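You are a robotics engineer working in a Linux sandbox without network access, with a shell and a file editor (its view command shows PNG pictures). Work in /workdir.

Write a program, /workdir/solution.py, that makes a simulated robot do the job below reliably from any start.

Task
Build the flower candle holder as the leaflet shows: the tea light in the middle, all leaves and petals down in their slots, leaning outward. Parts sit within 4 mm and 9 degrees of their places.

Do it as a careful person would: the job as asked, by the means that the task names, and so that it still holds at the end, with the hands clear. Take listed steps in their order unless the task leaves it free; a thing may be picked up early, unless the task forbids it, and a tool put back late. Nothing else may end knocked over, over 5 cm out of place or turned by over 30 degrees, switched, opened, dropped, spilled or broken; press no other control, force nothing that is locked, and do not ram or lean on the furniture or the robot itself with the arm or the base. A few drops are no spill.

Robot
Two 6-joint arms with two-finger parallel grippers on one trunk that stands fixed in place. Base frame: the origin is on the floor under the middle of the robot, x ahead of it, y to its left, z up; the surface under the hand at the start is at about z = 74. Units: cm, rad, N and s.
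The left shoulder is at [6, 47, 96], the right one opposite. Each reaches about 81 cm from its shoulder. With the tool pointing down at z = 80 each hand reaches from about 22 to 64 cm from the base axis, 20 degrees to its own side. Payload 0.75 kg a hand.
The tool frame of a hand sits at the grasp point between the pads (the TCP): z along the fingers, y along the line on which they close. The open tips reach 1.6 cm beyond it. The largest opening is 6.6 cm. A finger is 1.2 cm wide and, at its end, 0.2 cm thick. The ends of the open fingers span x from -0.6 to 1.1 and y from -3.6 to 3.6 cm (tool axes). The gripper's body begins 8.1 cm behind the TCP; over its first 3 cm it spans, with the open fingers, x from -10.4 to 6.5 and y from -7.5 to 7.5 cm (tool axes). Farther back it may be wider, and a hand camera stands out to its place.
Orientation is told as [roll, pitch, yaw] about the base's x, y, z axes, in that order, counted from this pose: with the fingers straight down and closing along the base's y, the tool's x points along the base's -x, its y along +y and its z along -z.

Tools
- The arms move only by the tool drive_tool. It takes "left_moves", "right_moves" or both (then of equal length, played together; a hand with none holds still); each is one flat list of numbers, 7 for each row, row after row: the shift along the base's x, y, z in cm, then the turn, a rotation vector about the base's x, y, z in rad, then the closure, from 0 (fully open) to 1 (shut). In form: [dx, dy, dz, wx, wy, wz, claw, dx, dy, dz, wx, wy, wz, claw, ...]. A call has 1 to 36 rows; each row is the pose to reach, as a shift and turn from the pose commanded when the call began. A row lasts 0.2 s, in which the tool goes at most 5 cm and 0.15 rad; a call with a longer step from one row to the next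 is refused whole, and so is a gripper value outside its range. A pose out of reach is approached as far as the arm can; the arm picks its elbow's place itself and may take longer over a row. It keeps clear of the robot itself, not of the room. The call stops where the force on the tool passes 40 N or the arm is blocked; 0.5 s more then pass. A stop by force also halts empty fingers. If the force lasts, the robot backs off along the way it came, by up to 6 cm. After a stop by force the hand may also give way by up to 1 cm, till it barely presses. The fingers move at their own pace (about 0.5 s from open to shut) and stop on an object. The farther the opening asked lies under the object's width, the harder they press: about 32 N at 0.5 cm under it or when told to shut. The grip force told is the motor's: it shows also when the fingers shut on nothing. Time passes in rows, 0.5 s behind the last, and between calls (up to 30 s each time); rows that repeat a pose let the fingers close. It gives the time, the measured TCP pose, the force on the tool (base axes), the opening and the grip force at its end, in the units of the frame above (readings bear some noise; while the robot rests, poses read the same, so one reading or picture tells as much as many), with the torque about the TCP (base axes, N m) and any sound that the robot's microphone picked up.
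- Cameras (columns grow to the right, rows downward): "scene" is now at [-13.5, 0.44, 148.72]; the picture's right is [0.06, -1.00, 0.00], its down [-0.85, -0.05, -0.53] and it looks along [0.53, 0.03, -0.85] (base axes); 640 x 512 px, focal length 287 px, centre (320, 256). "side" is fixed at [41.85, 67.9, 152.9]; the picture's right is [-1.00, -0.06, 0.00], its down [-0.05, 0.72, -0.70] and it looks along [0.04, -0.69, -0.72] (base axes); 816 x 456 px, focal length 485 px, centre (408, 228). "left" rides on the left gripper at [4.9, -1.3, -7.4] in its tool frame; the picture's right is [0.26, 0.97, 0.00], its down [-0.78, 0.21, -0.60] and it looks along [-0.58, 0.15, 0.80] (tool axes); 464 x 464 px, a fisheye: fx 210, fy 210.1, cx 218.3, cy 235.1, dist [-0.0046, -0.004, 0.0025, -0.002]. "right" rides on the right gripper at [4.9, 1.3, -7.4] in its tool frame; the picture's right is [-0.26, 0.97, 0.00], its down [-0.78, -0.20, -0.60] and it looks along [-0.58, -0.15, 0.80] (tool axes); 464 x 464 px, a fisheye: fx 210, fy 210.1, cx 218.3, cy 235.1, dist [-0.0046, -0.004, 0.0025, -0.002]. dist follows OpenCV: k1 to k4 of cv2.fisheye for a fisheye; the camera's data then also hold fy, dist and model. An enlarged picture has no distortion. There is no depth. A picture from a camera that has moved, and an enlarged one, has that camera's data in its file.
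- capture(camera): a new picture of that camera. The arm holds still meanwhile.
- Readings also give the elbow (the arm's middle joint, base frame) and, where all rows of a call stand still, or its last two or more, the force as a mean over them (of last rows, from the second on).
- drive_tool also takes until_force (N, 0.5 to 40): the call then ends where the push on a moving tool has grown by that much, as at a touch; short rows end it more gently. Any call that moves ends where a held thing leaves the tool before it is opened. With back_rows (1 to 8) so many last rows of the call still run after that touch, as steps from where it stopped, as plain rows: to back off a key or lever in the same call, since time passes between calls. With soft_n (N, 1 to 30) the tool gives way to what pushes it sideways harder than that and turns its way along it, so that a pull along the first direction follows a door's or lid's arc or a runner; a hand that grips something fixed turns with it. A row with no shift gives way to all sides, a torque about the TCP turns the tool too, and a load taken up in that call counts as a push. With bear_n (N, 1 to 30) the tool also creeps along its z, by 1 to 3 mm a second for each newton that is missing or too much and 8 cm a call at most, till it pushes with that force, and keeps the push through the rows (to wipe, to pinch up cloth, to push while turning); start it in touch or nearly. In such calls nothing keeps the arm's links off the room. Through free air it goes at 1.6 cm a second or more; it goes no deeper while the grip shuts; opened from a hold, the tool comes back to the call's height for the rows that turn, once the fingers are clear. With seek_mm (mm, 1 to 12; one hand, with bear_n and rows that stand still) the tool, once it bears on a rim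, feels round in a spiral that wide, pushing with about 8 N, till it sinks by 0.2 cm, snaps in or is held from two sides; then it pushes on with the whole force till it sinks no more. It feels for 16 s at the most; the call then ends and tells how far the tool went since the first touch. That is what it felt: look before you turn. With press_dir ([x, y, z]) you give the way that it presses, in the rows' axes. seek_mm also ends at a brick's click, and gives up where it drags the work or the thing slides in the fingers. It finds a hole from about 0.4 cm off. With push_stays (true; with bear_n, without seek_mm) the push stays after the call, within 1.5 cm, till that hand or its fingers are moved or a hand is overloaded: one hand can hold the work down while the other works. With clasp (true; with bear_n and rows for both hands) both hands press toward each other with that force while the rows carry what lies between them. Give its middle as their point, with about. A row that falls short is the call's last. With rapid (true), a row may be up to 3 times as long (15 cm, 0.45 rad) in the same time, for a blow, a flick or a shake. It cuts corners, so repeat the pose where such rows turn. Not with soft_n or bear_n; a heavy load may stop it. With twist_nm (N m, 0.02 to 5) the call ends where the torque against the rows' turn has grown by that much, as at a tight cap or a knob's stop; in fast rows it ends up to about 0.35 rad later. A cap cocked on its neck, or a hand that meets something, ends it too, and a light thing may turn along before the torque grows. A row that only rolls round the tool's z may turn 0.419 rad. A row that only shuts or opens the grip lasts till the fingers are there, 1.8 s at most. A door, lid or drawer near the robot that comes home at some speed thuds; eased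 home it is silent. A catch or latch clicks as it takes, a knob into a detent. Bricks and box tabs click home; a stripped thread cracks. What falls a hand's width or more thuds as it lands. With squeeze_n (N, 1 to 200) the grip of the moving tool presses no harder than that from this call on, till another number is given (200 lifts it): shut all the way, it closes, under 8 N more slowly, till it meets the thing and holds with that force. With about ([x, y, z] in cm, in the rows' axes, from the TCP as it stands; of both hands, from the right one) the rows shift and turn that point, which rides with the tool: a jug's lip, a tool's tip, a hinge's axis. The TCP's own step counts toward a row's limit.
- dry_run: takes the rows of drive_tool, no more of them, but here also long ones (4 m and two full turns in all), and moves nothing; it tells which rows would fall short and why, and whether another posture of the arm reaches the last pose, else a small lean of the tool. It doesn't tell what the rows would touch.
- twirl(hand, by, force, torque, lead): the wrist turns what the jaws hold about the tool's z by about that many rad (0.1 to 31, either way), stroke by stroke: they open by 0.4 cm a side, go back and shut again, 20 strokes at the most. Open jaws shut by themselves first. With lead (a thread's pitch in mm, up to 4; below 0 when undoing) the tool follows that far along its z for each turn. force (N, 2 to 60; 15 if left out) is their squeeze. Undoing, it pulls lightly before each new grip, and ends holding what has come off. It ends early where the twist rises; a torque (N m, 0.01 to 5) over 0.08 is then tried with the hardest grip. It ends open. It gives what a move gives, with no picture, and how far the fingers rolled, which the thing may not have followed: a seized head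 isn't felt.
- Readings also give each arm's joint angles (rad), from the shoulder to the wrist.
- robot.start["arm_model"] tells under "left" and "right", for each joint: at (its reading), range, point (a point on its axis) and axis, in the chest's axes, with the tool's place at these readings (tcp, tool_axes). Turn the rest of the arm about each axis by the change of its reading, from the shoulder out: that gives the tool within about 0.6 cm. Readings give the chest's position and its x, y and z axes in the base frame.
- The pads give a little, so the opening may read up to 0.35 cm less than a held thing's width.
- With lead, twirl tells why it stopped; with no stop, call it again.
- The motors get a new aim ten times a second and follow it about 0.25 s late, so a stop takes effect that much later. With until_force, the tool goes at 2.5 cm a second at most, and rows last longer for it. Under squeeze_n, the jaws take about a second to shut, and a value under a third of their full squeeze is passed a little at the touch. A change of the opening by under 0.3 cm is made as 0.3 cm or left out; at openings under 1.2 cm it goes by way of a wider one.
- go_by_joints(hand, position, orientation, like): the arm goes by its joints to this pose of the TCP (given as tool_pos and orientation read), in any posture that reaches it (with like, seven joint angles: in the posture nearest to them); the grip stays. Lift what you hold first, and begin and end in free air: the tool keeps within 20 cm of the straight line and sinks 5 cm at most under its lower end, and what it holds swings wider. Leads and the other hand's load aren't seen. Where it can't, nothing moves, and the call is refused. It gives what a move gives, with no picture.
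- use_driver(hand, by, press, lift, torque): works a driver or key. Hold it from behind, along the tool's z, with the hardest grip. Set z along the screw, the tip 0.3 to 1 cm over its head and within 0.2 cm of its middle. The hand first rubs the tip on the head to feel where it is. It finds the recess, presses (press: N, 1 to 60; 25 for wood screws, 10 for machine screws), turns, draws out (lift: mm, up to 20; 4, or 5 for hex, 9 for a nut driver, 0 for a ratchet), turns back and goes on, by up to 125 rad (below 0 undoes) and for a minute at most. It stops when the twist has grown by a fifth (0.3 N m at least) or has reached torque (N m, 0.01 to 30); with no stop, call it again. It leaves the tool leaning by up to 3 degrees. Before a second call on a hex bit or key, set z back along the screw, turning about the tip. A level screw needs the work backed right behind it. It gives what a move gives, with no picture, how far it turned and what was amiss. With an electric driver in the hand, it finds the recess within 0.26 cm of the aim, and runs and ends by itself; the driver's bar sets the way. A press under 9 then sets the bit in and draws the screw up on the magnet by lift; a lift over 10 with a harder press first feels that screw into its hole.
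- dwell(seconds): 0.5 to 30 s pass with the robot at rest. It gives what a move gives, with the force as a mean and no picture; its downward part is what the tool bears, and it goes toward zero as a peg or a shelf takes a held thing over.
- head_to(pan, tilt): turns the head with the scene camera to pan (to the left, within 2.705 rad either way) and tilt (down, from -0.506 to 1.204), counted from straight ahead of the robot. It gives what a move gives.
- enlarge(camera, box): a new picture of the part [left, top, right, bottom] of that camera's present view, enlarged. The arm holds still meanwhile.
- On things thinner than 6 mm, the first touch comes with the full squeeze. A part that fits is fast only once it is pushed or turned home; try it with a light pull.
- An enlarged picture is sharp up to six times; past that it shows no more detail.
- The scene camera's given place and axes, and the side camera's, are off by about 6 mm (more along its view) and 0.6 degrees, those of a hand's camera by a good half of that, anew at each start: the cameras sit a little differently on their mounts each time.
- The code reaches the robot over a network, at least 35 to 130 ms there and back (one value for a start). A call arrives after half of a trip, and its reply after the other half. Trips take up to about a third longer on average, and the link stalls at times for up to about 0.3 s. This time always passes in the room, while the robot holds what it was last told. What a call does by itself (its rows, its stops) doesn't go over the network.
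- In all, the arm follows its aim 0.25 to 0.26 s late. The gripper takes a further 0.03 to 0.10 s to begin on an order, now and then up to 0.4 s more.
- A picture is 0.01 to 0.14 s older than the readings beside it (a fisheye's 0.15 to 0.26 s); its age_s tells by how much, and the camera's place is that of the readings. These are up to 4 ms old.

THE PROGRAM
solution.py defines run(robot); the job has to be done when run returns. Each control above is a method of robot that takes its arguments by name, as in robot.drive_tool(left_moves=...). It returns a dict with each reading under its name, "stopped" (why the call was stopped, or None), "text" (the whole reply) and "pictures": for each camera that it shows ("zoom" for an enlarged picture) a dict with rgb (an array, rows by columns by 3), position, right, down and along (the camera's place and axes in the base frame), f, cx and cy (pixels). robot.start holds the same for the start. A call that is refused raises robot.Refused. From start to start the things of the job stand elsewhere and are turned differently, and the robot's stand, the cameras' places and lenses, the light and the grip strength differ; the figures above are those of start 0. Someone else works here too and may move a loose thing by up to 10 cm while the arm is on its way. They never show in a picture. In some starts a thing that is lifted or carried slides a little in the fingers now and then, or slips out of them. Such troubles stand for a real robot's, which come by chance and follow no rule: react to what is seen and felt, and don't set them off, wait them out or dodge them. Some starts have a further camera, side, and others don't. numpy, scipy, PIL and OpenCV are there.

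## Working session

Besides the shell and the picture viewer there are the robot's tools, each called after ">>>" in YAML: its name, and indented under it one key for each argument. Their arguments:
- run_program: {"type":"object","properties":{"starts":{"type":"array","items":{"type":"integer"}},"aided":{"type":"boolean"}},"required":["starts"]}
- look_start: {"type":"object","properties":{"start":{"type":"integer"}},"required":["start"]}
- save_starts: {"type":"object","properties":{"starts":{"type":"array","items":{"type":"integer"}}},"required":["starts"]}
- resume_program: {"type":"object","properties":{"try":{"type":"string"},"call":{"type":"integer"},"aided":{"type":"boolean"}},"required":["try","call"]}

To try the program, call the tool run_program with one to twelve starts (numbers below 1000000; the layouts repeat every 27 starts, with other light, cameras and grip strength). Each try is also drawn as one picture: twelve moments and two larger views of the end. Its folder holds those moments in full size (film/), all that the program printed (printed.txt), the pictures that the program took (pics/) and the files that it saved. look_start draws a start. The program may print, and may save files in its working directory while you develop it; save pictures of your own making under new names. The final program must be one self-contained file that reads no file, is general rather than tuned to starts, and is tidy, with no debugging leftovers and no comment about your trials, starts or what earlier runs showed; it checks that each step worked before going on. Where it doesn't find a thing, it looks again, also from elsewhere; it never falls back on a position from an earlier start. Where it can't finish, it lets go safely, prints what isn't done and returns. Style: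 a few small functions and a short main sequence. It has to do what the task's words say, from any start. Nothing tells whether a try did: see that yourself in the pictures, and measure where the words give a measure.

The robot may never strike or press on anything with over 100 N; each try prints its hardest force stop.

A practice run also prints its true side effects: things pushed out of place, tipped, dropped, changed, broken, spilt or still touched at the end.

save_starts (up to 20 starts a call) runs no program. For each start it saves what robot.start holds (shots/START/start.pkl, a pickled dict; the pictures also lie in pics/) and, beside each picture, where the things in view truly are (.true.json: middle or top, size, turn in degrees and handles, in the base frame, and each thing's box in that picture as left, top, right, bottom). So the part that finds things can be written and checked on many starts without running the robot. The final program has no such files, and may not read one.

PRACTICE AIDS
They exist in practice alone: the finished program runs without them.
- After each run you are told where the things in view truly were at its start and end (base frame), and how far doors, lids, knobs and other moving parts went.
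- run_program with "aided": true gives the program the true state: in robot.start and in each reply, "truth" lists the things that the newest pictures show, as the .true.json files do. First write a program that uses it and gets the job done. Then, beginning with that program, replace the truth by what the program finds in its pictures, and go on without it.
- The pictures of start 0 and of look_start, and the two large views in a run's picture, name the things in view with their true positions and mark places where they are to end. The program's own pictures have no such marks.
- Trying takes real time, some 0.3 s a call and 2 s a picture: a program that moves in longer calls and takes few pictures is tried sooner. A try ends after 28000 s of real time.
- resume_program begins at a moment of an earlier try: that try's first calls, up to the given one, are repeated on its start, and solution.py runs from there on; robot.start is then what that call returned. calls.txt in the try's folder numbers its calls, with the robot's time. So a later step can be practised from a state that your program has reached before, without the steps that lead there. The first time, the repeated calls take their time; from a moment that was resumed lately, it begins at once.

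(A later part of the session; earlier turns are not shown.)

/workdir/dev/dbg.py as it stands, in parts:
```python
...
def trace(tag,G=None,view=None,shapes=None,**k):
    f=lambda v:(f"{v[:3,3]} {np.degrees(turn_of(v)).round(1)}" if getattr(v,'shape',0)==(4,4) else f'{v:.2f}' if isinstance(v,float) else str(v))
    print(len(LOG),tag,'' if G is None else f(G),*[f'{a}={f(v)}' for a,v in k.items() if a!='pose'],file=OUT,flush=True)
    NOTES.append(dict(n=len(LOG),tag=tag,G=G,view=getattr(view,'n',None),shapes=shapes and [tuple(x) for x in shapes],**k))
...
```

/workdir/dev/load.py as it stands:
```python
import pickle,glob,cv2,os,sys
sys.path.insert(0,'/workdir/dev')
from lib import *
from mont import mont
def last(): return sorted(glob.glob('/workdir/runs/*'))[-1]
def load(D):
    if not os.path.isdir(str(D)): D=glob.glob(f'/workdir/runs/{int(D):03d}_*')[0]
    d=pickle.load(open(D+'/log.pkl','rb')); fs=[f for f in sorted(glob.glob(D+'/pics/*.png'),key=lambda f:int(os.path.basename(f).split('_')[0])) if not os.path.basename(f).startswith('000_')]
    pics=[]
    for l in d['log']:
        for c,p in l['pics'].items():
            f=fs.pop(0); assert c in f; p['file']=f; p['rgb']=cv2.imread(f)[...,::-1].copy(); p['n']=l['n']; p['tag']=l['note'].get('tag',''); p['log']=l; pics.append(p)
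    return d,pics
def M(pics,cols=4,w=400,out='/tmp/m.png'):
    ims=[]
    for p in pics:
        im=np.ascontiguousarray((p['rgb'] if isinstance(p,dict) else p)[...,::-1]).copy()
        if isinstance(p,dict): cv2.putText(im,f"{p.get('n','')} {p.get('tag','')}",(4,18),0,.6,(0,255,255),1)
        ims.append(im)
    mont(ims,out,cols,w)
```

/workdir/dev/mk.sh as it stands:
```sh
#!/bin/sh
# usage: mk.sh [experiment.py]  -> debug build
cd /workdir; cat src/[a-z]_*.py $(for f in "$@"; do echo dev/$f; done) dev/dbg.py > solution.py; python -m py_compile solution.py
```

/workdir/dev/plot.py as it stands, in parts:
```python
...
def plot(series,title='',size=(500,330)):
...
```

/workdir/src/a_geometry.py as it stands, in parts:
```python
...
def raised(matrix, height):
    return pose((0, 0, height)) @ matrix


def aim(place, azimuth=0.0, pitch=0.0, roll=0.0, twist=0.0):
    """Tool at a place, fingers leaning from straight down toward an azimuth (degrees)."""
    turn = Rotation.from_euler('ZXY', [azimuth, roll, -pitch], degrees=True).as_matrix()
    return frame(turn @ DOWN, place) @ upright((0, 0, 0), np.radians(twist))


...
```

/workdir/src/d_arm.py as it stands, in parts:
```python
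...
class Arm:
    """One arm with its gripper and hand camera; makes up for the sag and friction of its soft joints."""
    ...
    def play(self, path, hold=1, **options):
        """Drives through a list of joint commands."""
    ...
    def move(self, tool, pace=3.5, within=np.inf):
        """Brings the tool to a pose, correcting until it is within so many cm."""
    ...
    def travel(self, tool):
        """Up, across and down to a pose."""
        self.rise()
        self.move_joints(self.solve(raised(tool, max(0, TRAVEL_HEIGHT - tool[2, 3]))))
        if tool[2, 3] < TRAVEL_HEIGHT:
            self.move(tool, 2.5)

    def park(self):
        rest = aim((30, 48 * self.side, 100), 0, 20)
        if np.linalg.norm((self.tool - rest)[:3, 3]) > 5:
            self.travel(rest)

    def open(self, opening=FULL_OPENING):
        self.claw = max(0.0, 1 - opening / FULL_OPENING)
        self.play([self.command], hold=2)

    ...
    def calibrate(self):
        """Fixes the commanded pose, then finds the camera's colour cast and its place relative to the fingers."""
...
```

```bash
cd /workdir && cat src/f_pick.py src/g_base.py src/h_place.py dev/dbg.py dev/core.py
```

```text
# ---------------------------------------------------------------- taking parts

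GRIP_DEPTH, PAD_MIDDLE = 0.75, 0.25
GRIPS = list(itertools.product((10, 14, 18, 22, 26, 30, 34, 38), (0, -8, 8, -15, 15), (0, -7, 7, -14, 14)))


def grip_pose(part, pitch, roll, twist):
    """The tool's pose in a part's frame, with the pads on the blade's edges where it is widest."""
    return aim(part.waist, 0, pitch, roll, twist) @ pose((-PAD_MIDDLE, 0, -GRIP_DEPTH))


def best_grip(arm, part, source, target):
    """Cost and pose of the easiest grip with which a part gets from one place to another."""
    best = np.inf, None
    for cost, grip in sorted(((p - 22) ** 2 / 100 + r * r / 80 + t * t / 150, (p, r, t)) for p, r, t in GRIPS):
        if cost >= best[0]:
            break
        hold = grip_pose(part, *grip)
        for place, height in itertools.product((source, target), (0, 6)):
            if cost < best[0]:
                cost += arm.strain(raised(place, height) @ hold) / 2
        if cost < best[0]:
            best = cost, hold
    return best


def see_standing(arm, part, guess, radius):
    """The pose of a part that stands in a slot, and the view that shows it."""
    view, blade = arm.look(), part.shape._replace(pieces=part.shape.pieces[1:])
    start = slide_onto(view, blade, guess, radius)
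    reaches = (0.8, 0.6, 0.4, 0.3, 0.2, 0.1, 0.05) if radius > 1 else (0.3, 0.2, 0.1, 0.05)
    where, share = fit([view], [blade], start, (.5, .5, 1, 3, 3, 3), reaches, part.waist, lowest=0.3)
    trace('stand', where, share=share, moved=(where - guess)[:3, 3], view=view, shapes=[blade])
    if share < 0.45:
        raise Trouble(f'the {part.name} is not where it was')
    return where


def see_held(part, guess, views, lowest=-np.inf):
    """The pose of a held part; nothing of it below the height 'lowest' is expected to show."""
    slack = (1, 3, 1, .2, .2, .2)
    where = fit(views[:1], [part.shape], guess, slack, (0.4, 0.3, 0.2, 0.1), part.waist, lowest=lowest)[0]
    where, share = fit(views, [part.shape], where, slack, (0.1, 0.05, 0.03), part.waist, guess, lowest)
    trace('held', None, share=share, rel=inverse(guess @ pose(part.waist)) @ where @ pose(part.waist), view=views[0], shapes=[part.shape], pose=where)
    return where


def take_part(arm, part, source, target):
    """Draws a part out of its stand; returns the tool's pose in the part's frame."""
    hold = best_grip(arm, part, source, target)[1]
    arm.open()
    arm.travel(raised(source, 7) @ hold)
    source = see_standing(arm, part, source, 5)
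    hold = best_grip(arm, part, source, target)[1]
    arm.move(raised(source, 3) @ hold, within=0.3)
    source = see_standing(arm, part, source, 1)
    arm.move(source @ hold, 1, within=0.2)
    source = see_standing(arm, part, source, 0.6)
    arm.move(source @ hold, 1, within=0.1)
    trace('grip', inverse(source @ hold) @ arm.tool)
    arm.shut(30)
    trace('shut', None, width=arm.opening)
    hold = inverse(source) @ arm.tool
    arm.move(raised(arm.tool, 3), 0.5)
    return hold


# ---------------------------------------------------------------- base and tea light

FINGERTIP = np.array([0.3, 0.0, 1.58])
WORKING_REACH = 56.0


def clearance(tool, opening, points):
    """The least distance between the gripper and some points."""
    local = apply(inverse(tool), points)
    blocks = [((-0.8, 1.1), opening / 2 + 0.6, (0.5, 1.6)), ((-1.2, 1.3), opening / 2 + 1.5, (-1.5, 0.5)),
              ((-2.5, 2.5), opening / 2 + 4.0, (-8.1, -1.5)), ((-10.4, 6.5), 7.5, (-20.0, -8.1))]
    return min(np.linalg.norm(local - local.clip((x[0], -y, z[0]), (x[1], y, z[1])), axis=1).min()
               for x, y, z in blocks)


def bearing(arm, place):
    return np.degrees(np.arctan2(*(place - arm.shoulder)[1::-1]))


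def tip_at(place, azimuth, pitch):
    """The tool's pose with the middle of its fingertips at a place."""
    return aim(place, azimuth, pitch) @ pose(-FINGERTIP)


def easiest_touch(arm, place, opening, obstacles):
    """Cost, azimuth and pitch of the easiest way to bring the fingertips to a place."""
    options = []
    for turn, pitch in itertools.product(range(-90, 91, 15), range(6, 46, 3)):
        tool = tip_at(place, bearing(arm, place) + turn, pitch)
        cost = arm.strain(tool) + arm.strain(raised(tool, 6)) + (pitch / 15) ** 2 + (turn / 90) ** 2
        if cost < np.inf:
            cost += 4 * max(0, 2 - clearance(tool, opening, obstacles)) ** 2
        options.append((cost, bearing(arm, place) + turn, pitch))
    return min(options)


def work_spot(arms, base, obstacles):
    """A free place for the base that both arms reach well."""
    def cost(spot):
        way = np.linspace(base[:2], spot[:2], 12)[1:]
        gaps = np.linalg.norm(way[:, None] - obstacles[:, :2], axis=2).min(1) - BASE_RADIUS
        reach = max(np.linalg.norm((spot - arm.shoulder)[:2]) for arm in arms)
        return (max(0, reach - WORKING_REACH + 1.5) + 0.1 * np.linalg.norm(spot - base)
                + 3 * max(0, 1 - gaps.min()) + max(0, 5 - gaps[-1]))

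    return min(box(np.arange(30, 40), np.arange(-8, 9), base[2:]), key=cost)


def drag_base(arm, arms, scene):
    """Pulls the base to where both arms reach it, with the shut fingertips in its middle."""
    _, azimuth, pitch = easiest_touch(arm, scene.base, 0, scene.clutter)
    arm.open()
    arm.travel(tip_at(scene.base + (0, 0, 8), azimuth, pitch))
    base = find_base(arm.look())[0][:3, 3]
    obstacles = scene.clutter + (base - scene.base)
    _, azimuth, pitch = easiest_touch(arm, base, 0, obstacles)
    arm.move(tip_at(base + (0, 0, 2.5), azimuth, pitch), 2, within=0.3)
    base = find_base(arm.look())[0][:3, 3]
    spot = work_spot(arms, base, obstacles)
    trace('drag', None, base=base, spot=spot, azimuth=azimuth, pitch=pitch)
    arm.open(1.0)
    arm.move(tip_at(base + (0, 0, 0.8), azimuth, pitch), 1, within=0.3)
    steps = int(np.linalg.norm(spot - base) / 3) + 2
    for share in np.linspace(0, 1, steps + 1):
        place = base + (spot - base) * (1 + 1.2 / np.linalg.norm(spot - base)) * share - (0, 0, HOLE_DEPTH + 1.0)
        arm.move_joints(arm.solve(tip_at(place, azimuth, pitch + (min(pitch, 15) - pitch) * share)), 0.7, free=False)
        trace('  at', None, tip=apply(arm.tool, FINGERTIP), force=arm.reading[arm.hand + '_force'])
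    arm.move(raised(arm.tool, 3), 1)


def see_light(view, guess, radius):
    """The pose of the tea light's top."""
    start = slide_onto(view, WAX_TOP, guess, radius)
    where, share = fit([view], [WAX_TOP], start, (1, 1, 0.1, 3, 3, 3), (0.5, 0.3, 0.2, 0.1, 0.05))
    trace('light', where, share=share, moved=(where - guess)[:3, 3], view=view, shapes=[WAX_TOP])
    if share < 0.45:
        raise Trouble('the tea light is not where it was')
    return where


def take_light(arm, scene):
    """Picks the tea light up by its upper half; returns the tool's pose in the frame of its top."""
    obstacles = np.vstack([scene.clutter, scene.base + circle(BASE_RADIUS, 0)])
    _, azimuth, pitch = easiest_touch(arm, scene.light - (0, 0, 0.6), 5.4, obstacles)
    trace('take light', None, azimuth=azimuth, pitch=pitch)
    grip = tip_at((0, 0, 0.5 * np.sin(np.radians(pitch)) - 0.68), azimuth, pitch)
    light = pose(scene.light)
    arm.open(5.6)
    arm.travel(raised(light, 8) @ grip)
    for height, radius, within in ((3, 5, 0.3), (0, 1, 0.2), (0, 0.5, 0.1)):
        light = see_light(arm.look(), light, radius)
        arm.move(raised(light, height) @ grip, 1, within)
    arm.shut(12)
    trace('shut', None, width=arm.opening)
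    hold = inverse(light) @ arm.tool
    arm.move(raised(arm.tool, 3), 1)
    return hold


# ---------------------------------------------------------------- putting things in

def track_base(views, base, empty):
    found = fit(views[:1], base_shapes(empty), base, (1, 1, 1, 1, 1, 1), (0.5, 0.3, 0.2, 0.1))[0]
    found, share = fit(views, base_shapes(empty), found, (1, 1, 1, 1, 1, 1), (0.1, 0.05, 0.03), prior=base)
    trace('track', None, share=share, rel=inverse(base) @ found, view=views[0], shapes=base_shapes(empty), pose=found)
    return found


def place_light(arm, hold, middle):
    def above(base, height):
        tool = base @ pose((0, 0, LIGHT_HEIGHT + height))
        return min((tool @ pose(turn=(0, 0, np.radians(yaw))) @ hold for yaw in range(0, 360, 10)),
                   key=lambda t: arm.strain(t) + np.linalg.norm(arm.solve(t)[[3, 5]]) / 10)

    arm.travel(above(pose(middle), 6))
    base, empty = find_base(arm.look())
    turn = inverse(base @ pose((0, 0, LIGHT_HEIGHT))) @ above(base, 0) @ inverse(hold)
    for height in (1.5, 0.4, 0.3, -0.7):
        arm.move(base @ pose((0, 0, LIGHT_HEIGHT + height)) @ turn @ hold, 1 if height > 0 else 0.3, 0.06 if height > 0 else np.inf)
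        view = arm.look()
        base = track_base([view], base, empty)
        light = see_light(view, arm.tool @ inverse(hold), 0.3)
        hold = inverse(light) @ arm.tool
        trace('rel', inverse(base @ turn) @ light)
    arm.open(5.4)
    arm.move(raised(arm.tool, 5), 1)
    view = arm.look()
    base = track_base([view], base, empty)
    trace('seated', inverse(base @ turn) @ see_light(view, base @ turn @ pose((0, 0, 0.8)), 1))


def insert_part(arm, part, hold, slot):
    """Brings a held part to a slot and pushes it home."""
    arm.travel(slot @ pose((0, 0, TAB_LENGTH + 5)) @ hold)
    view = arm.look()
    base, empty = find_base(view)
    number = max(empty[part.name], key=lambda k: (base @ part.slots[k])[:3, 0] @ slot[:3, 0])

    def measure(lowest=-np.inf):
        nonlocal base, hold
        views = [arm.look()]
        views.append(arm.look_closely(views[0], apply(arm.tool @ inverse(hold), (0, 0, -0.8))))
        base = track_base(views, base, empty)
        held = see_held(part, arm.tool @ inverse(hold), views, lowest)
        hold = inverse(held) @ arm.tool
        rel = inverse(base @ part.slots[number]) @ held @ pose((0, 0, -TAB_LENGTH))
        trace('FOOT', rel, force=arm.reading[arm.hand + '_force'])
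        return rel

    def over(height):
        return base @ part.slots[number] @ pose((0, 0, TAB_LENGTH + height)) @ hold

    def foot():
        return apply(arm.tool @ inverse(hold), (0, 0, -TAB_LENGTH))

    hold = inverse(see_held(part, arm.tool @ inverse(hold), [view])) @ arm.tool
    for attempt in range(4):
        arm.move(over(1.2), 1, within=0.2)
        measure()
        arm.move(over(0.5), 0.5, within=0.1)
        measure()
        for _ in range(6):
            off = apply(base @ part.slots[number], (0, 0, 0.2)) - foot()
            trace('   off', None, off=off)
            if np.linalg.norm(off[:2]) < 0.05 and abs(off[2]) < 0.1:
                break
            arm.nudge(foot(), off)
        measure()
        sag = arm.sag
        arm.nudge(foot(), apply(base @ part.slots[number], (0, 0, -0.5)) - foot(), 0.2)
        rel = measure(-0.6)
        if rel[2, 3] < -0.25:
            break
        arm.sag = sag
    for _ in range(4):
        arm.move_joints(arm.solve(raised(arm.tool, -(TAB_LENGTH + rel[2, 3]) - 0.1)), 0.3)
        rel = measure(0.1)
        if rel[2, 3] < 0.1 - TAB_LENGTH:
            break
    arm.sag = sag
    arm.open(part.width + 1.0)
    arm.move(arm.tool @ pose((0, 0, -4)), 1)
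    view = arm.look()
    base, empty = find_base(view)
    seat = max((base @ s for s in part.slots), key=lambda s: s[:3, 0] @ slot[:3, 0])
    trace('SEATED', inverse(seat) @ see_standing(arm, part, seat, 0.5))
    return base, empty


def run(robot):
    left, right = arms = Arm(robot, 'left'), Arm(robot, 'right')
    robot.head_to(pan=0, tilt=0.9)
    for arm in arms:
        arm.calibrate()
        arm.park()
    scene = survey(robot)
    hold = take_light(left, scene)
    left.park()
    drag_base(right, arms, scene)
    right.park()
    scene = survey(robot)
    place_light(left, hold, scene.base)
    left.park()
    for part, arm in zip((LEAF, PETAL), arms):
        arm.open()
        arm.travel(tip_at(scene.base + (0, 0, 8), bearing(arm, scene.base), 10))
        base, empty = find_base(arm.look())
        for _ in range(5):
            arm.park()
            scene = survey(robot)
            slots = [base @ part.slots[k] for k in empty[part.name]]
            costs = np.array([[min(99, best_grip(arm, part, source, slot)[0]) for slot in slots]
                              for source in scene.parts[part.name]])
            source, slot = min(zip(*linear_sum_assignment(costs)), key=lambda pair: scene.parts[part.name][pair[0]][0, 3])
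            trace('=====', None, part=part.name, cost=costs[source, slot])
            hold = take_part(arm, part, scene.parts[part.name][source], slots[slot])
            base, empty = insert_part(arm, part, hold, slots[slot])
        arm.park()


import pickle, time, traceback
np.set_printoptions(precision=2,suppress=True,linewidth=200)
OUT=open('trace.txt','w'); LOG=[]; NOTES=[]; PIC=[0]
class Spy:
    def __init__(s,robot): s.r=robot; s.start=robot.start; s.Refused=robot.Refused
    def __getattr__(s,name):
        def f(**k):
            r=getattr(s.r,name)(**k)
            LOG.append(dict(n=len(LOG)+1,call=name,args=k,reply={a:b for a,b in r.items() if a!='pictures'},pics={c:{a:b for a,b in p.items() if a!='rgb'} for c,p in r['pictures'].items()},note={}))
            odd=[a for a in r if 'reach' in a or 'short' in a]
            if odd or r.get('stopped'): print(len(LOG),'!!',odd,r.get('stopped'))
            return r
        return f
_vi=View.__init__
def _init(s,picture,gain=1.0,mount=(0,0,0)):
    _vi(s,picture,gain,mount); s.n=len(LOG)
    if LOG: LOG[-1]['note'].update(gain=gain,mount=mount)
View.__init__=_init
_pl=Arm.play
def _play(s,path,*a,**k):
    q0=s.angles
    try: _pl(s,path,*a,**k)
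    finally: LOG[-1]['note'].update(hand=s.hand,cmd=s.command.copy(),q=s.angles,q0=q0,tool=s.tool)
Arm.play=_play
def trace(tag,G=None,view=None,shapes=None,**k):
    f=lambda v:(f"{v[:3,3]} {np.degrees(turn_of(v)).round(1)}" if getattr(v,'shape',0)==(4,4) else f'{v:.2f}' if isinstance(v,float) else str(v))
    print(len(LOG),tag,'' if G is None else f(G),*[f'{a}={f(v)}' for a,v in k.items() if a!='pose'],file=OUT,flush=True)
    NOTES.append(dict(n=len(LOG),tag=tag,G=G,view=getattr(view,'n',None),shapes=shapes and [tuple(x) for x in shapes],**k))
_run=run
def run(robot):
    try: _run(Spy(robot))
    except Exception: print(''.join(l for l in traceback.format_exc().splitlines(True) if '^^' not in l)[-600:])
    finally:
        print('calls',len(LOG),'pictures',sum(len(l['pics']) for l in LOG),'clock',[l['reply'].get('clock') for l in LOG if 'clock' in l['reply']][-1:],'cpu',round(time.process_time()))
        pickle.dump(dict(start={a:b for a,b in robot.start.items() if a!='pictures'},log=LOG,notes=NOTES),open('log.pkl','wb'))
import load as LD, pickle, glob, sys, os, time
for f in sorted(glob.glob('/workdir/src/[a-z]_*.py')): exec(compile(open(f).read(),f,'exec'))
np.set_printoptions(precision=3,suppress=True,linewidth=170)
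M=LD.M
PAL=np.array([[255,0,0],[0,0,0],[90,90,90],[0,0,255],[255,255,255],[160,80,0],[255,255,0],[0,200,0],[255,0,200]],np.uint8)
def draw(view,items,k=2,reach=.1):
    im=cv2.resize(np.clip(view.rgb,0,255).astype(np.uint8),None,fx=k,fy=k)
    for shapes,G in items:
        for sh in shapes:
            X,n,_=outline(view,sh,G)
            for u in view.project(apply(G,X)): cv2.circle(im,tuple(((u+.5)*k-.5).round().astype(int)),1,(255,0,0),-1)
            X,n,e,_=match_edges(view,sh,G,reach)
            for u in e: cv2.circle(im,tuple(((u+.5)*k-.5).round().astype(int)),1,(0,255,255),-1)
    return im
def pe(G): return f"{G[:3,3].round(3)} {np.degrees(turn_of(G)).round(1)}"
def trial(no):
    d,P=LD.load(no); V={}
    for p in P:
        if 'gain' in p['log']['note']: V[p['n']]=p
    class Views(dict):
        def __missing__(s,n): p=V[n]; s[n]=View(p,p['log']['note']['gain'],p['log']['note']['mount']); s[n].raw=p; return s[n]
    return d,Views()
def trace(*a,**k): pass
```

```bash
cd /workdir && cat dev/twax.py dev/show.py dev/crop.py dev/moves.py dev/load.py; cat runs/014_start0/trace.txt; python dev/moves.py 14 1 100 | tail -50
```

```text
from core import *
d,V=trial(14)
for t in d['notes']:
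    if t['tag']=='light':
        v=V[t['view']]; r,g,b=v.rgb.transpose(2,0,1); w=(r-b)/(v.rgb.max(2)+15); v.rgb=np.dstack([w*200]*3).astype(np.float32)
        G,s=fit([v],[WAX_TOP._replace(outside=WAX_TOP.outside+[FINGER])],t['G'],(10,10,.1,3,3,3),(.2,.1,.05,.05)); tool=[l['note']['tool'] for l in d['log'] if l['n']<t['n'] and l['note'].get('hand')=='left'][-1]
        print(t['n'],pe(t['G']),'|',pe(G),round(s,2),(inverse(tool)@G)[:3,3])
# show.py run n1 n2 ... (c suffix: classes too)
from core import *
d,V=trial(sys.argv[1] if not sys.argv[1].isdigit() else int(sys.argv[1])); out=[]
for a in sys.argv[2:]:
    n=int(a.rstrip('cr')); v=V[n]
    N=[x for x in d['notes'] if x['view'] in(n,n-1) and x['shapes'] and (x['view']==n or v.focal>600)] if 'r' not in a else []
    im=draw(v,[([Shape(*s) for s in x['shapes']],x.get('pose',x['G'])) for x in N],reach=.05); cv2.putText(im,str(n),(5,30),0,1,(255,255,0),2); out.append(im)
    if 'c' in a: out.append(cv2.resize(PAL[v.classes],None,fx=2,fy=2,interpolation=0))
k=min(len(out),4 if len(out)>6 or len(out)==4 else 3); M(out,k,min(560,1600//k))
# crop.py run x0 y0 size n1 n2 ...
from core import *
d,V=trial(sys.argv[1] if not sys.argv[1].isdigit() else int(sys.argv[1])); out=[]; x,y,w=map(int,sys.argv[2:5]); k=3
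for a in sys.argv[5:]:
    n=int(a.rstrip('cr')); v=V[n]
    N=[t for t in d['notes'] if t['view']==n and t['shapes']] if 'r' not in a else []
    im=draw(v,[([Shape(*s) for s in t['shapes']],t.get('pose',t['G'])) for t in N],k,reach=.05)[y*k:(y+w)*k,x*k:(x+w)*k].copy(); cv2.putText(im,str(n),(5,30),0,1,(255,255,0),2); out.append(im)
    if 'c' in a: out.append(cv2.resize(PAL[v.classes],None,fx=k,fy=k,interpolation=0)[y*k:(y+w)*k,x*k:(x+w)*k])
k=min(len(out),4); M(out,k,400)
from core import *
d,V=trial(sys.argv[1] if not sys.argv[1].isdigit() else int(sys.argv[1])); a,b=map(int,sys.argv[2:4]); prev={}
for l in d['log']:
    n=l['note']
    if 'cmd' not in n: continue
    h=n['hand']
    if a<=l['n']<=b and h in prev:
        f=lambda x:' '.join(f'{v*1e3:6.1f}' for v in x)
        print(l['n'],'dc',f(n['cmd']-prev[h]),'|dq',f(n['q']-n['q0']),'|lag',f(n['cmd']-n['q']),n['tool'][:3,3].round(2),l['reply'][h+'_force'])
    prev[h]=n['cmd']
import pickle,glob,cv2,os,sys
sys.path.insert(0,'/workdir/dev')
from lib import *
from mont import mont
def last(): return sorted(glob.glob('/workdir/runs/*'))[-1]
def load(D):
    if not os.path.isdir(str(D)): D=glob.glob(f'/workdir/runs/{int(D):03d}_*')[0]
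    d=pickle.load(open(D+'/log.pkl','rb')); fs=[f for f in sorted(glob.glob(D+'/pics/*.png'),key=lambda f:int(os.path.basename(f).split('_')[0])) if not os.path.basename(f).startswith('000_')]
    pics=[]
    for l in d['log']:
        for c,p in l['pics'].items():
            f=fs.pop(0); assert c in f; p['file']=f; p['rgb']=cv2.imread(f)[...,::-1].copy(); p['n']=l['n']; p['tag']=l['note'].get('tag',''); p['log']=l; pics.append(p)
    return d,pics
def M(pics,cols=4,w=400,out='/tmp/m.png'):
    ims=[]
    for p in pics:
        im=np.ascontiguousarray((p['rgb'] if isinstance(p,dict) else p)[...,::-1]).copy()
        if isinstance(p,dict): cv2.putText(im,f"{p.get('n','')} {p.get('tag','')}",(4,18),0,.6,(0,255,255),1)
        ims.append(im)
    mont(ims,out,cols,w)
10 take light  azimuth=-56.47 pitch=6
14 light [37.35  1.12 75.91] [0.7 0.1 0. ] share=0.95 moved=[0.35 0.87 0.41]
16 light [37.06  0.8  75.61] [ 2.4 -0.6 -0. ] share=0.90 moved=[-0.29 -0.32 -0.3 ]
19 light [37.08  0.27 75.42] [ 3.6 -1.6 -0. ] share=0.72 moved=[ 0.01 -0.52 -0.19]
23 shut  width=3.72
30 base [50.87 -2.72 76.01] [-3.1 -1.3 -5.8] share=1.00 empty={'leaf': [0, 1, 2, 3, 4], 'petal': [0, 1, 2, 3, 4]}
35 base [50.6  -2.3  75.98] [-3.  -1.3 -5.2] share=0.88 empty={'leaf': [0, 1, 2, 3, 4], 'petal': [0, 1, 2, 3, 4]}
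35 drag  base=[50.6  -2.3  75.98] spot=[33.    0.   75.98] azimuth=44.62 pitch=15
39   at  tip=[50.91 -1.93 75.51] force=[-0.2, -0.5, 13.2]
40   at  tip=[49.11 -1.9  75.52] force=[11.9, 8.3, 5.8]
41   at  tip=[46.5  -1.56 75.54] force=[10.8, 7.3, 4.6]
42   at  tip=[43.82 -1.09 75.52] force=[9.7, 6.2, 5.3]
43   at  tip=[41.13 -0.68 75.54] force=[9.8, 6.1, 5.5]
44   at  tip=[38.44 -0.29 75.55] force=[8.6, 7.3, 5.2]
45   at  tip=[35.7   0.18 75.56] force=[8.6, 6.6, 4.8]
46   at  tip=[32.98  0.62 75.58] force=[7.5, 5.9, 4.7]
53 base [33.84  1.34 76.06] [  4.5  -1.2 -15. ] share=0.82 empty={'leaf': [0, 1, 2, 3, 4], 'petal': [0, 1, 2, 3, 4]}
58 track  share=0.75 rel=[-0.04 -0.41  0.15] [-0.1  0.1 -0.2]
58 light [33.81  1.18 79.19] [ 4.9 -2.6 -5.4] share=0.77 moved=[0.06 0.09 0.14]
58 rel [0.16 0.48 2.98] [ 0.6 -1.  -0.2]
64 track  share=0.68 rel=[-0.04 -0.1   0.01] [-0.1  0.1 -0.2]
64 light [33.39  0.98 77.85] [ 4.1 -2.6 -5.3] share=0.59 moved=[-0.09  0.1   0.15]
64 rel [-0.21  0.23  1.67] [-0.2 -1.2  0.1]
69 track  share=0.75 rel=[0.01 0.06 0.02] [-0. -0.  0.]
69 light [33.46  0.76 78.16] [ 2.9 -2.9 -5.4] share=0.60 moved=[-0.11  0.07  0.2 ]
69 rel [-0.13 -0.02  1.98] [-1.3 -1.5 -0. ]
71 track  share=0.75 rel=[ 0.04 -0.04 -0.  ] [-0.   0.1  0. ]
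71 light [33.36  0.99 78.43] [ 2.4 -2.5 -5.6] share=0.43 moved=[-0.17  0.33  0.78]
11 dc    0.0    0.0    0.0    0.0    0.0    0.0 |dq   -0.6   -3.3    5.3    0.8    0.9   -1.9 |lag    7.8  -16.1   -4.1   -6.2    0.9   12.2 [29.74 47.92 99.6 ] [3.0, -0.4, 0.0]
12 dc -1042.0 1355.0 -1428.9   23.3  324.7  -61.2 |dq -1029.9 1347.3 -1422.6   14.6  324.9  -44.7 |lag   -4.2   -8.5  -10.4    2.5    0.7   -4.3 [37.28  0.44 90.99] [-6.4, 8.8, -0.8]
13 dc   -7.4   47.7  144.9    3.9 -209.4  -10.6 |dq   -8.4   42.4  134.5    5.7 -203.9   -7.8 |lag   -3.2   -3.2   -0.0    0.7   -4.7   -7.1 [37.11  0.04 84.79] [1.5, -2.1, 2.3]
15 dc   17.3   58.7   60.0    3.1 -100.1   11.6 |dq   10.2   59.2   59.3    7.3  -99.6    4.6 |lag    3.8   -3.6    0.6   -3.4   -5.1   -0.0 [37.35  0.94 79.88] [1.3, -2.1, 2.2]
17 dc  -18.9   73.3  -35.3   28.0  -29.9  -32.7 |dq  -12.1   77.0  -21.2   20.8  -33.3  -31.9 |lag   -2.9   -7.4  -13.5    3.8   -1.7   -0.9 [37.07  0.78 76.26] [-4.3, 6.8, 1.6]
18 dc   -2.7  -31.7   -4.1    7.2   10.5    7.2 |dq   -2.9    0.8   -7.9    7.2   10.0    4.7 |lag   -2.8  -39.9   -9.8    3.8   -1.2    1.5 [37.07  0.72 76.43] [-1.8, 3.1, -2.9]
20 dc  -14.8   51.0  -44.3   30.2   24.0  -31.6 |dq  -13.7   16.2  -37.4   33.6   18.7  -26.4 |lag   -3.8   -5.0  -16.6    0.4    4.1   -3.7 [37.23  0.15 76.59] [-4.3, 8.4, 0.5]
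21 dc   -1.1    6.8   -6.9   -7.4    5.3   -1.3 |dq   -2.2    5.1   -4.5   -7.8    3.4   -1.3 |lag   -2.7   -3.3  -19.0    0.8    6.1   -3.7 [37.    0.03 76.42] [-4.7, 8.2, 1.2]
22 dc    5.2    1.7   -2.4    8.4    1.9    0.0 |dq    0.4    5.8  -10.0    9.5    8.3    1.3 |lag    2.1   -7.4  -11.4   -0.3   -0.3   -5.1 [37.19  0.09 76.38] [-3.6, 5.2, 2.3]
23 dc    0.0    0.0    0.0    0.0    0.0    0.0 |dq    0.8    1.4   -1.7    0.5   -0.3   -6.5 |lag    1.4   -8.8   -9.7   -0.8   -0.0    1.4 [37.25  0.09 76.35] [-1.8, 3.1, 2.2]
24 dc    0.0  -77.3   -9.2   -5.6   57.7    3.5 |dq    0.4  -34.7   -5.0   -4.7   55.3    8.0 |lag    0.9  -51.3  -13.9   -1.7    2.4   -3.1 [37.07  0.33 78.38] [-1.1, 0.8, -4.3]
25 dc    0.0 -142.0 -197.3   -6.1  338.6   22.8 |dq   -0.1 -143.4 -194.9   -6.0  337.6   20.6 |lag    1.1  -50.0  -16.3   -1.8    3.4   -0.9 [37.05  0.35 92.  ] [-0.3, 1.7, -3.7]
26 dc 1064.5 -1379.3 1512.2  -84.9 -430.6   89.6 |dq 1059.1 -1412.3 1496.6  -81.1 -425.2   80.9 |lag    6.5  -16.9   -0.8   -5.6   -2.1    7.8 [ 30.01  47.96 101.01] [2.9, -1.1, 2.4]
27 dc    0.0    0.0    0.0    0.0    0.0    0.0 |dq   -6.0   -8.2    8.3    3.1    4.1   -4.4 |lag   -3.1  -10.7   -4.9    2.7   -3.9   -1.4 [ 29.61 -47.96  99.67] [2.0, -0.4, -0.6]
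28 dc  849.4 1632.1 -1929.4  -23.4  392.0   67.1 |dq  842.1 1618.0 -1898.9  -17.4  376.3   62.3 |lag    4.2    3.4  -35.4   -3.3   11.8    3.4 [50.58 -2.36 90.7 ] [-7.8, -8.1, -1.3]
29 dc    9.3  -48.7  210.7   -5.1 -209.9    5.1 |dq    9.7  -21.8  173.2   -6.7 -188.4    3.9 |lag    3.7  -23.4    2.2   -1.7   -9.7    4.6 [50.64 -1.61 86.97] [5.5, 4.8, 1.2]
31 dc  -19.4   63.6  159.3    5.6 -180.7    1.2 |dq  -12.6   44.4  171.3    2.3 -196.7    6.3 |lag   -3.1   -4.2   -9.8    1.6    6.3   -0.5 [50.54 -2.78 79.23] [2.0, 3.2, 1.7]
32 dc   -2.8  -36.8  -22.0   -4.7   23.0   -9.1 |dq   -4.6    1.7  -15.3   -3.2   24.6   -6.8 |lag   -1.2  -42.7  -16.5    0.2    4.6   -2.8 [50.72 -3.09 79.52] [3.3, 2.8, -3.2]
33 dc    5.8  -10.5   13.3    6.6  -15.6    5.7 |dq    2.3   -1.8    3.3    1.7  -12.6    1.4 |lag    2.4  -51.4   -6.5    5.1    1.6    1.5 [50.73 -2.84 79.58] [10.3, 9.7, -2.0]
34 dc   -0.0   -8.7    0.0    0.9   10.9    0.0 |dq    1.1   -4.5   -1.9    2.5    9.4    1.8 |lag    1.3  -55.7   -4.6    3.5    3.1   -0.3 [50.61 -2.8  79.88] [5.0, 5.4, -3.4]
36 dc    0.0    0.0    0.0    0.0    0.0    0.0 |dq   -0.1   -1.8    0.0    3.2    4.8   -0.6 |lag    1.4  -53.9   -4.6    0.3   -1.7    0.3 [50.53 -2.81 79.97] [3.8, 3.1, -2.7]
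37 dc    8.0   55.4  -13.5   -8.1  -40.6    9.7 |dq    6.6    4.3    0.6   -8.4  -41.9   11.4 |lag    2.7   -2.7  -18.8    0.6   -0.4   -1.4 [50.85 -2.11 79.9 ] [-5.2, -6.4, 1.7]
38 dc   -0.0   24.9   -2.3    5.1   10.5   -6.8 |dq    0.5   28.9   -7.0    3.7    6.0   -5.3 |lag    2.3   -6.7  -14.1    1.9    4.1   -2.9 [50.49 -2.34 78.28] [-7.1, -6.8, 1.4]
39 dc    0.0   38.3   16.7   -6.7  -53.8    6.6 |dq   -0.1   20.5    3.6   -0.2  -47.2   -0.0 |lag    2.4   11.0   -1.0   -4.7   -2.6    3.7 [50.8  -2.04 77.11] [-0.2, -0.5, 13.2]
40 dc   38.6 -105.9  158.4  -12.7  -80.1   44.9 |dq   25.7  -67.8  137.8  -18.5  -76.7   36.9 |lag   15.3  -27.1   19.6    1.1   -6.0   11.7 [48.99 -2.01 77.12] [11.9, 8.3, 5.8]
41 dc   40.4  -61.4  125.2  -14.7  -62.9   49.6 |dq   39.6  -64.2  129.2  -18.8  -64.8   51.3 |lag   16.1  -24.3   15.5    5.2   -4.1    9.9 [46.37 -1.67 77.14] [10.8, 7.3, 4.6]
42 dc   42.6  -50.9  103.9  -16.9  -51.5   54.2 |dq   42.8  -50.3  102.4  -17.1  -51.5   56.3 |lag   16.0  -25.0   17.0    5.5   -4.1    7.8 [43.7  -1.2  77.12] [9.7, 6.2, 5.3]
43 dc   44.9  -43.2   88.2  -18.9  -42.8   58.7 |dq   43.8  -46.6   94.0  -16.6  -48.5   54.0 |lag   17.1  -21.6   11.3    3.1    1.6   12.5 [41.01 -0.8  77.14] [9.8, 6.1, 5.5]
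44 dc   47.1  -36.9   75.5  -20.9  -35.5   63.0 |dq   47.3  -39.3   79.4  -24.2  -38.7   71.3 |lag   16.9  -19.2    7.3    6.4    4.7    4.2 [38.31 -0.41 77.15] [8.6, 7.3, 5.2]
45 dc   49.3  -31.5   64.6  -22.6  -29.0   67.0 |dq   50.8  -30.3   60.3  -25.3  -23.3   70.9 |lag   15.5  -20.4   11.6    9.1   -1.0    0.3 [35.58  0.06 77.16] [8.6, 6.6, 4.8]
46 dc   51.4  -26.6   54.7  -24.0  -22.9   70.5 |dq   51.8  -28.1   56.4  -25.5  -25.1   71.8 |lag   15.1  -18.9   10.0   10.6    1.2   -1.0 [32.86  0.5  77.18] [7.5, 5.9, 4.7]
47 dc    0.0  -73.9  -30.1    2.2   66.5  -16.0 |dq   12.7  -44.9   -6.1   12.9   66.7  -14.7 |lag    2.4  -47.9  -14.1   -0.2    1.0   -2.3 [32.11  0.6  79.44] [-0.1, -1.9, -3.7]
48 dc   -0.0 -182.2 -131.5   30.5  311.6  -47.5 |dq    0.9 -182.9 -128.8   29.4  307.8  -49.7 |lag    1.4  -47.1  -16.8    0.9    4.7   -0.1 [32.08  0.62 91.97] [0.2, -0.3, -3.1]
49 dc -1164.1 -1130.3 1046.4  126.8   12.2 -421.8 |dq -1158.4 -1163.2 1029.5  123.4   18.7 -417.4 |lag   -4.3  -14.3    0.0    4.4   -1.8   -4.5 [ 29.89 -47.98 100.99] [4.6, 0.9, 2.5]
51 dc -1097.8 1293.4 -1241.1   34.2  259.0 -121.5 |dq -1090.5 1282.8 -1228.3   30.8  256.7 -116.2 |lag   -0.8   -6.3  -13.5   -2.2    0.2    2.5 [33.49  0.93 90.97] [-5.3, 7.9, -0.9]
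52 dc   -3.3   56.4  122.7    0.0 -200.9   -3.6 |dq   -1.6   56.8  106.0   -3.7 -193.0   -1.9 |lag   -2.5   -6.7    3.2    1.5   -7.7    0.7 [33.56  0.48 85.01] [1.5, -1.1, 1.8]
54 dc  -12.8  105.4  -29.0   64.7  -30.5   53.2 |dq  -13.7  107.0  -15.0   64.2  -37.1   56.0 |lag   -1.6   -8.3  -10.8    2.1   -1.1   -2.0 [33.78  0.86 79.77] [-3.2, 4.8, 1.3]
55 dc    4.9  -29.7   -4.0    4.3   13.5  -10.8 |dq   -0.1   -0.7   -2.5    7.3    7.0  -14.1 |lag    3.5  -37.3  -12.3   -0.9    5.4    1.3 [33.87  0.96 79.88] [0.5, -0.6, -1.6]
56 dc    1.0   -1.0   -1.5   -7.0    0.0   11.3 |dq    2.4    1.3   -4.0   -9.4    4.3    9.2 |lag    2.1  -39.5   -9.8    1.6    1.1    3.5 [33.85  0.93 79.91] [-1.8, 2.3, -2.3]
57 dc   -5.4   -2.2   12.5   10.5   -7.5   -5.8 |dq   -3.6   -1.8    1.7   12.2   -4.1   -0.6 |lag    0.2  -39.9    1.1   -0.2   -2.3   -1.8 [33.9   0.88 79.98] [2.1, -3.3, -1.1]
59 dc    5.4   56.2  -24.8  -26.0  -12.1   10.1 |dq    2.6   25.8  -15.9  -24.5  -11.9    8.6 |lag    3.0   -9.5   -7.9   -1.7   -2.6   -0.3 [33.8   0.46 79.02] [-5.1, 7.0, 1.2]
60 dc   -5.3    2.5   11.1    6.5    0.0   -6.5 |dq    0.5   -1.0    9.1    2.6   -7.0   -3.1 |lag   -2.9   -6.0   -5.9    2.1    4.4   -3.7 [33.79  0.62 78.83] [0.9, -2.1, 1.6]
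61 dc   -1.8    3.5  -18.1    0.0    6.7    4.6 |dq   -1.7    8.0  -16.3   -0.3   11.2    1.1 |lag   -3.0  -10.5   -7.7    2.4   -0.1   -0.1 [33.8   0.42 78.84] [-3.9, 8.1, 1.4]
62 dc    0.0  -32.5   18.2    0.0  -11.5    0.0 |dq   -0.7    1.2   -2.0    2.2    2.8   -0.6 |lag   -2.3  -44.3   12.6    0.2  -14.4    0.5 [33.8   0.43 78.83] [2.2, -5.1, -0.7]
63 dc    0.0   -5.7   10.2   -4.2   -7.3    0.0 |dq   -0.2   -2.2   17.1   -5.2  -14.8    0.5 |lag   -2.1  -47.8    5.7    1.2   -6.9   -0.1 [33.59  0.58 78.48] [4.5, -7.4, -1.8]
65 dc    9.8   47.0  -52.7  -18.8   44.3   17.2 |dq    6.3    7.9  -37.3  -15.8   39.2   15.4 |lag    1.3   -8.7   -9.7   -1.9   -1.8    1.7 [33.81  0.36 79.05] [-3.8, 6.5, 1.0]
66 dc    0.0   11.2   -5.4   -3.1   -8.9    1.8 |dq   -0.1    7.6   -3.5   -1.0   -4.0    0.2 |lag    1.4   -5.1  -11.6   -3.9   -6.6    3.2 [33.82  0.29 78.74] [-2.6, 4.6, 3.9]
67 dc    0.0    3.6   -1.9   -2.0    9.2    1.6 |dq    0.7    3.1   -6.3   -2.3    4.1    1.9 |lag    0.8   -4.7   -7.3   -3.6   -1.6    2.9 [33.85  0.23 78.74] [-1.9, 6.0, 1.9]
68 dc    0.0   -0.0   14.4    0.0   -9.0    0.0 |dq   -0.6   -0.6    6.7    0.1   -6.1   -0.8 |lag    1.4   -4.1    0.4   -3.7   -4.5    3.7 [33.78  0.29 78.59] [1.2, -1.5, 8.7]
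70 dc    6.5   45.2  -58.0   -9.5   43.2    8.0 |dq    4.4   29.5  -39.6  -13.3   32.1   12.2 |lag    3.4   11.7  -18.0    0.1    6.5   -0.4 [33.85  0.19 78.06] [-7.4, 10.1, 8.9]
```

View /workdir/start0/pics/000_scene.png

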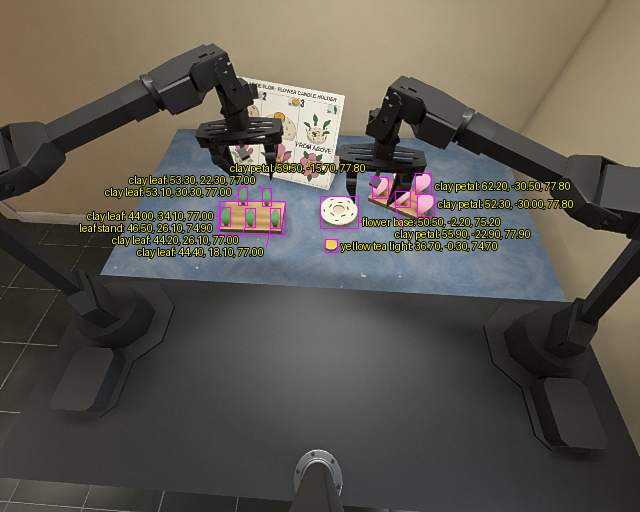

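```bash
cd /workdir && cat dev/e4.py | head -40; cat dev/plot.py; ls runs; python - <<'E'
import pickle
d=pickle.load(open('runs/014_start0/log.pkl','rb'))
l=d['log'][60]; print(l['reply']['text'])
E
```

```text
def run(robot):
    R=Log(robot); L=Arm(R,'left'); Q=Arm(R,'right')
    try: go(R,L,Q)
    finally: R.save()
def see_base(R,A,c):
    f=R.capture(camera=A.h)['pictures'][A.h]; p=zoom(R,A.h,f,c,7.5); R.note(tag='base')
    W=base_fit(p); print('  base',pe(W),[t['centre'] for t in things(R.log[-1]['reply'],'base')]); return W
def go(R,L,Q):
    side=R.start['pictures']['side']
    jump(L,aim([30,30,100]));L.show();print(L.r['text'][:300]);jump(Q,aim([30,-30,100]));Q.show()
    tr=R.capture(camera='side')['truth']
    b=np.array([t for t in tr if t['name']=='flower base'][0]['centre'])+[0,0,1.2]
    A=Q; az=np.degrees(np.arctan2(b[1]+47,b[0]-6))
    A.go(aim(b+[-3,-3,12],az,35),aim(b+[-1,-1,7],az,35),claw=0); W=see_base(R,A,b)
    tip=T(p=[0,0,-1.6])
    settle6(A,aim(W[:3,3]+[0,0,2],az,35)@tip,claw=1); 
    zoom(R,'side',side,b+[0,0,1],7); R.note(tag='over')
    for i in range(5):
        A.go(shift(A.cmd,[0,0,-1])); A.show('down')
        if A.r['right_force'][2]>4: break
    zoom(R,'side',side,b+[0,0,1],7); R.note(tag='in')
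    d=np.array([37,-1,0])-b*[1,1,0]; c0=A.cmd
    for i in range(1,7):
        A.go(shift(c0,d*i/6),step=.6); A.show('drag')
        zoom(R,'side',side,b+d*i/6,7); R.note(tag='drag'); print([(t['centre'],t['yaw']) for t in things(R.log[-1]['reply'],'base')])
    A.go(shift(A.cmd,[0,0,8])); b=b+d
    G=aim(b+[0,0,8],0,20)@T(p=[-2,0,0]); A.go(G,claw=0); W=see_base(R,A,b)
    q0,_=A.k.ik(A.cmd,A.q); f=R.capture(camera=A.h)['pictures'][A.h]
    for j,amp in enumerate([8,36,18,14,14,14]):
        seq=[-amp*1.5]+list(np.linspace(-amp,amp,17))+list(np.linspace(amp,-amp,17))[1:]+[0]
        for x in seq:
            q=q0.copy(); q[j]+=x*1e-3; A.go(A.k.fk(q)[0],hold=0); R.note(j=j,x=x)
            zoom(R,A.h,f,b,7.5); R.note(tag='step',j=j,x=x)
    A.go(shift(A.cmd,[0,0,8]))
import numpy as np,cv2
def plot(series,title='',size=(500,330)):
    W,H=size; im=np.full((H,W,3),255,np.uint8); xs=np.concatenate([s[0] for s in series]); ys=np.concatenate([s[1] for s in series])
    x0,x1,y0,y1=xs.min(),xs.max()+1e-9,ys.min(),ys.max()+1e-9
    f=lambda x,y:(int(40+(x-x0)/(x1-x0)*(W-50)),int(H-25-(y-y0)/(y1-y0)*(H-50)))
    for v in np.linspace(y0,y1,6): cv2.line(im,f(x0,v),f(x1,v),(225,)*3); cv2.putText(im,'%.3g'%v,(0,f(x0,v)[1]),0,.35,(0,0,0))
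    for v in np.linspace(x0,x1,6): cv2.line(im,f(v,y0),f(v,y1),(225,)*3); cv2.putText(im,'%.3g'%v,(f(v,y0)[0]-10,H-8),0,.35,(0,0,0))
    for s,c in zip(series,[(255,0,0),(0,0,255),(0,160,0),(0,0,0),(200,0,200),(0,160,200)]):
        pts=[f(*p) for p in zip(s[0],s[1])]
        for p in pts: cv2.circle(im,p,2,c,-1)
        if len(s)<3: cv2.polylines(im,[np.array(pts)],False,c)
    cv2.putText(im,title,(50,14),0,.5,(0,0,0)); return im
002_start1
004_start1
005_start1
006_start14
007_start13
008_start15
009_start15
009_start3
010_start15
011_start10
011_start17
011_start2
011_start24
011_start3
011_start5
011_start6
011_start9
012_start0
013_start0
014_start0
clock: 96.9
left_tool_pos: [33.8, 0.42, 78.84]
left_orientation: [0.054, -0.049, -1.077]
left_force: [-3.9, 8.1, 1.4]
left_torque: [-0.14, -0.09, -0.02]
left_width: 3.72
left_finger_force: 10.1
left_joint angles: [1.052, 0.834, 0.0, 1.185, -0.059, 1.075, 0.003]
left_elbow: [19.01, 24.17, 111.8]
right_tool_pos: [29.77, -48.01, 100.89]
right_orientation: [-0.002, -0.38, 0.0]
right_force: [3.1, -0.3, -0.1]
right_torque: [0.0, -0.04, 0.0]
right_width: 0.91
right_finger_force: 0.1
right_joint angles: [-0.058, -0.648, 0.0, 2.354, 0.023, 1.056, -0.065]
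right_elbow: [-7.3, -46.19, 123.49]
left joints allow a turn about the tool's z of: [2.967, -2.967]
chest position: [0.01, 0.01, 96.01]
chest axes: [[1.0, 0.0, 0.0], [0.0, 1.0, 0.0], [0.0, 0.0, 1.0]]
head pan, tilt: [-0.002, 0.901]
```

```bash
cd /workdir/dev && cat > /tmp/p8.py <<'E'
import sys; sys.path.insert(0,'/workdir/dev')
import pickle,numpy as np,cv2
from plot import plot
d=pickle.load(open('/workdir/runs/008_start15/log.pkl','rb'))
ims=[]
for j in range(6):
    L=[l for l in d['log'] if l['call']=='drive_tool' and l['note'].get('j')==j]
    Q=np.array([l['reply']['right_joint angles'] for l in L])[:,[0,1,3,4,5,6]]*1e3
    x=np.array([l['note']['x'] for l in L]); Q-=Q[0]
    ims.append(plot([(x,Q[:,k]) for k in [j]+[k for k in range(6) if k!=j]],f'joint {j}'))
    print(j,np.diff([l['reply']['clock'] for l in L])[:5])
cv2.imwrite('/tmp/m.png',np.vstack([np.hstack(ims[:3]),np.hstack(ims[3:])]))
E
python /tmp/p8.py
```

```text
0 [1.  0.9 1.  0.9 1. ]
1 [1.  0.9 0.9 1.  0.9]
2 [1.  0.9 0.9 1.  0.9]
3 [0.9 1.  0.9 1.  0.9]
4 [1.  0.9 0.9 1.  0.9]
5 [0.9 1.  0.9 1.  0.9]
```

View /tmp/m.png

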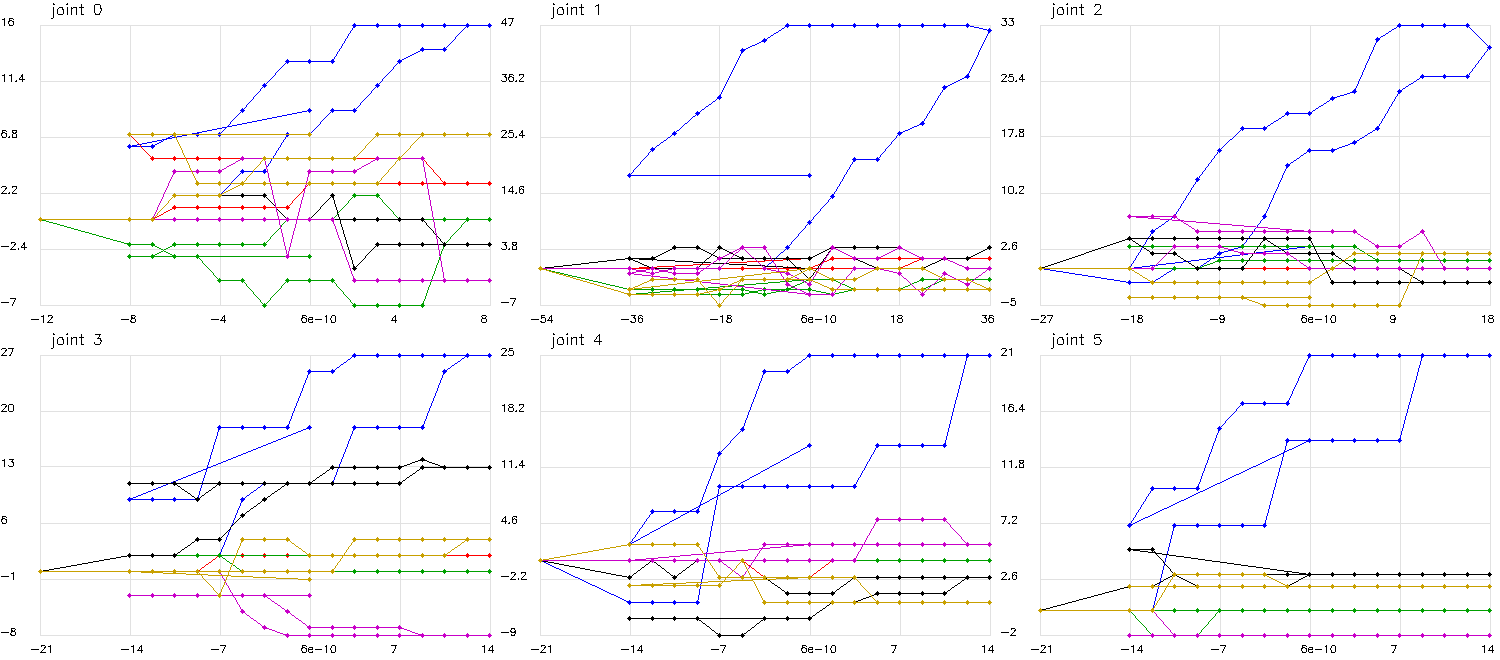

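```bash
cd /workdir && cat > dev/e8.py <<'E'
def run(robot):
    A=Arm(robot,'left'); B=Arm(robot,'right'); B.calibrate(); B.park(); A.calibrate()
    f=lambda x:' '.join(f'{v*1e3:6.1f}' for v in x)
    def J(): return np.array(A.reading['left_joint angles'])[[0,1,3,4,5,6]]
    for az in (-56,30,130):
        G=aim((34,2,84),az,22); A.travel(raised(G,1)); A.move(G,1); q0=A.angles; J0=J(); t0=A.tool
        def show(tag): trace(tag,None,lag=f(A.command-A.angles),dq=f(A.angles-q0),dJ=f(J()-J0),p=(A.tool-t0)[:3,3])
        show('arrive')
        for i in range(8): A.play([A.command],hold=0); show('zero  ')
        for i in range(6): A.reading=robot.dwell(seconds=1); show('dwell ')
        A.play([A.angles+np.array([0,-.02,-.005,0,0,0])]); show('relax ')
        for i in range(8): A.play([A.command],hold=0); show('zero  ')
        for i in range(8): A.play([A.command+np.array([0,.004,0,0,0,0])],hold=0); show('should')
E
sh dev/mk.sh e8.py
```

```text
(no output)
```

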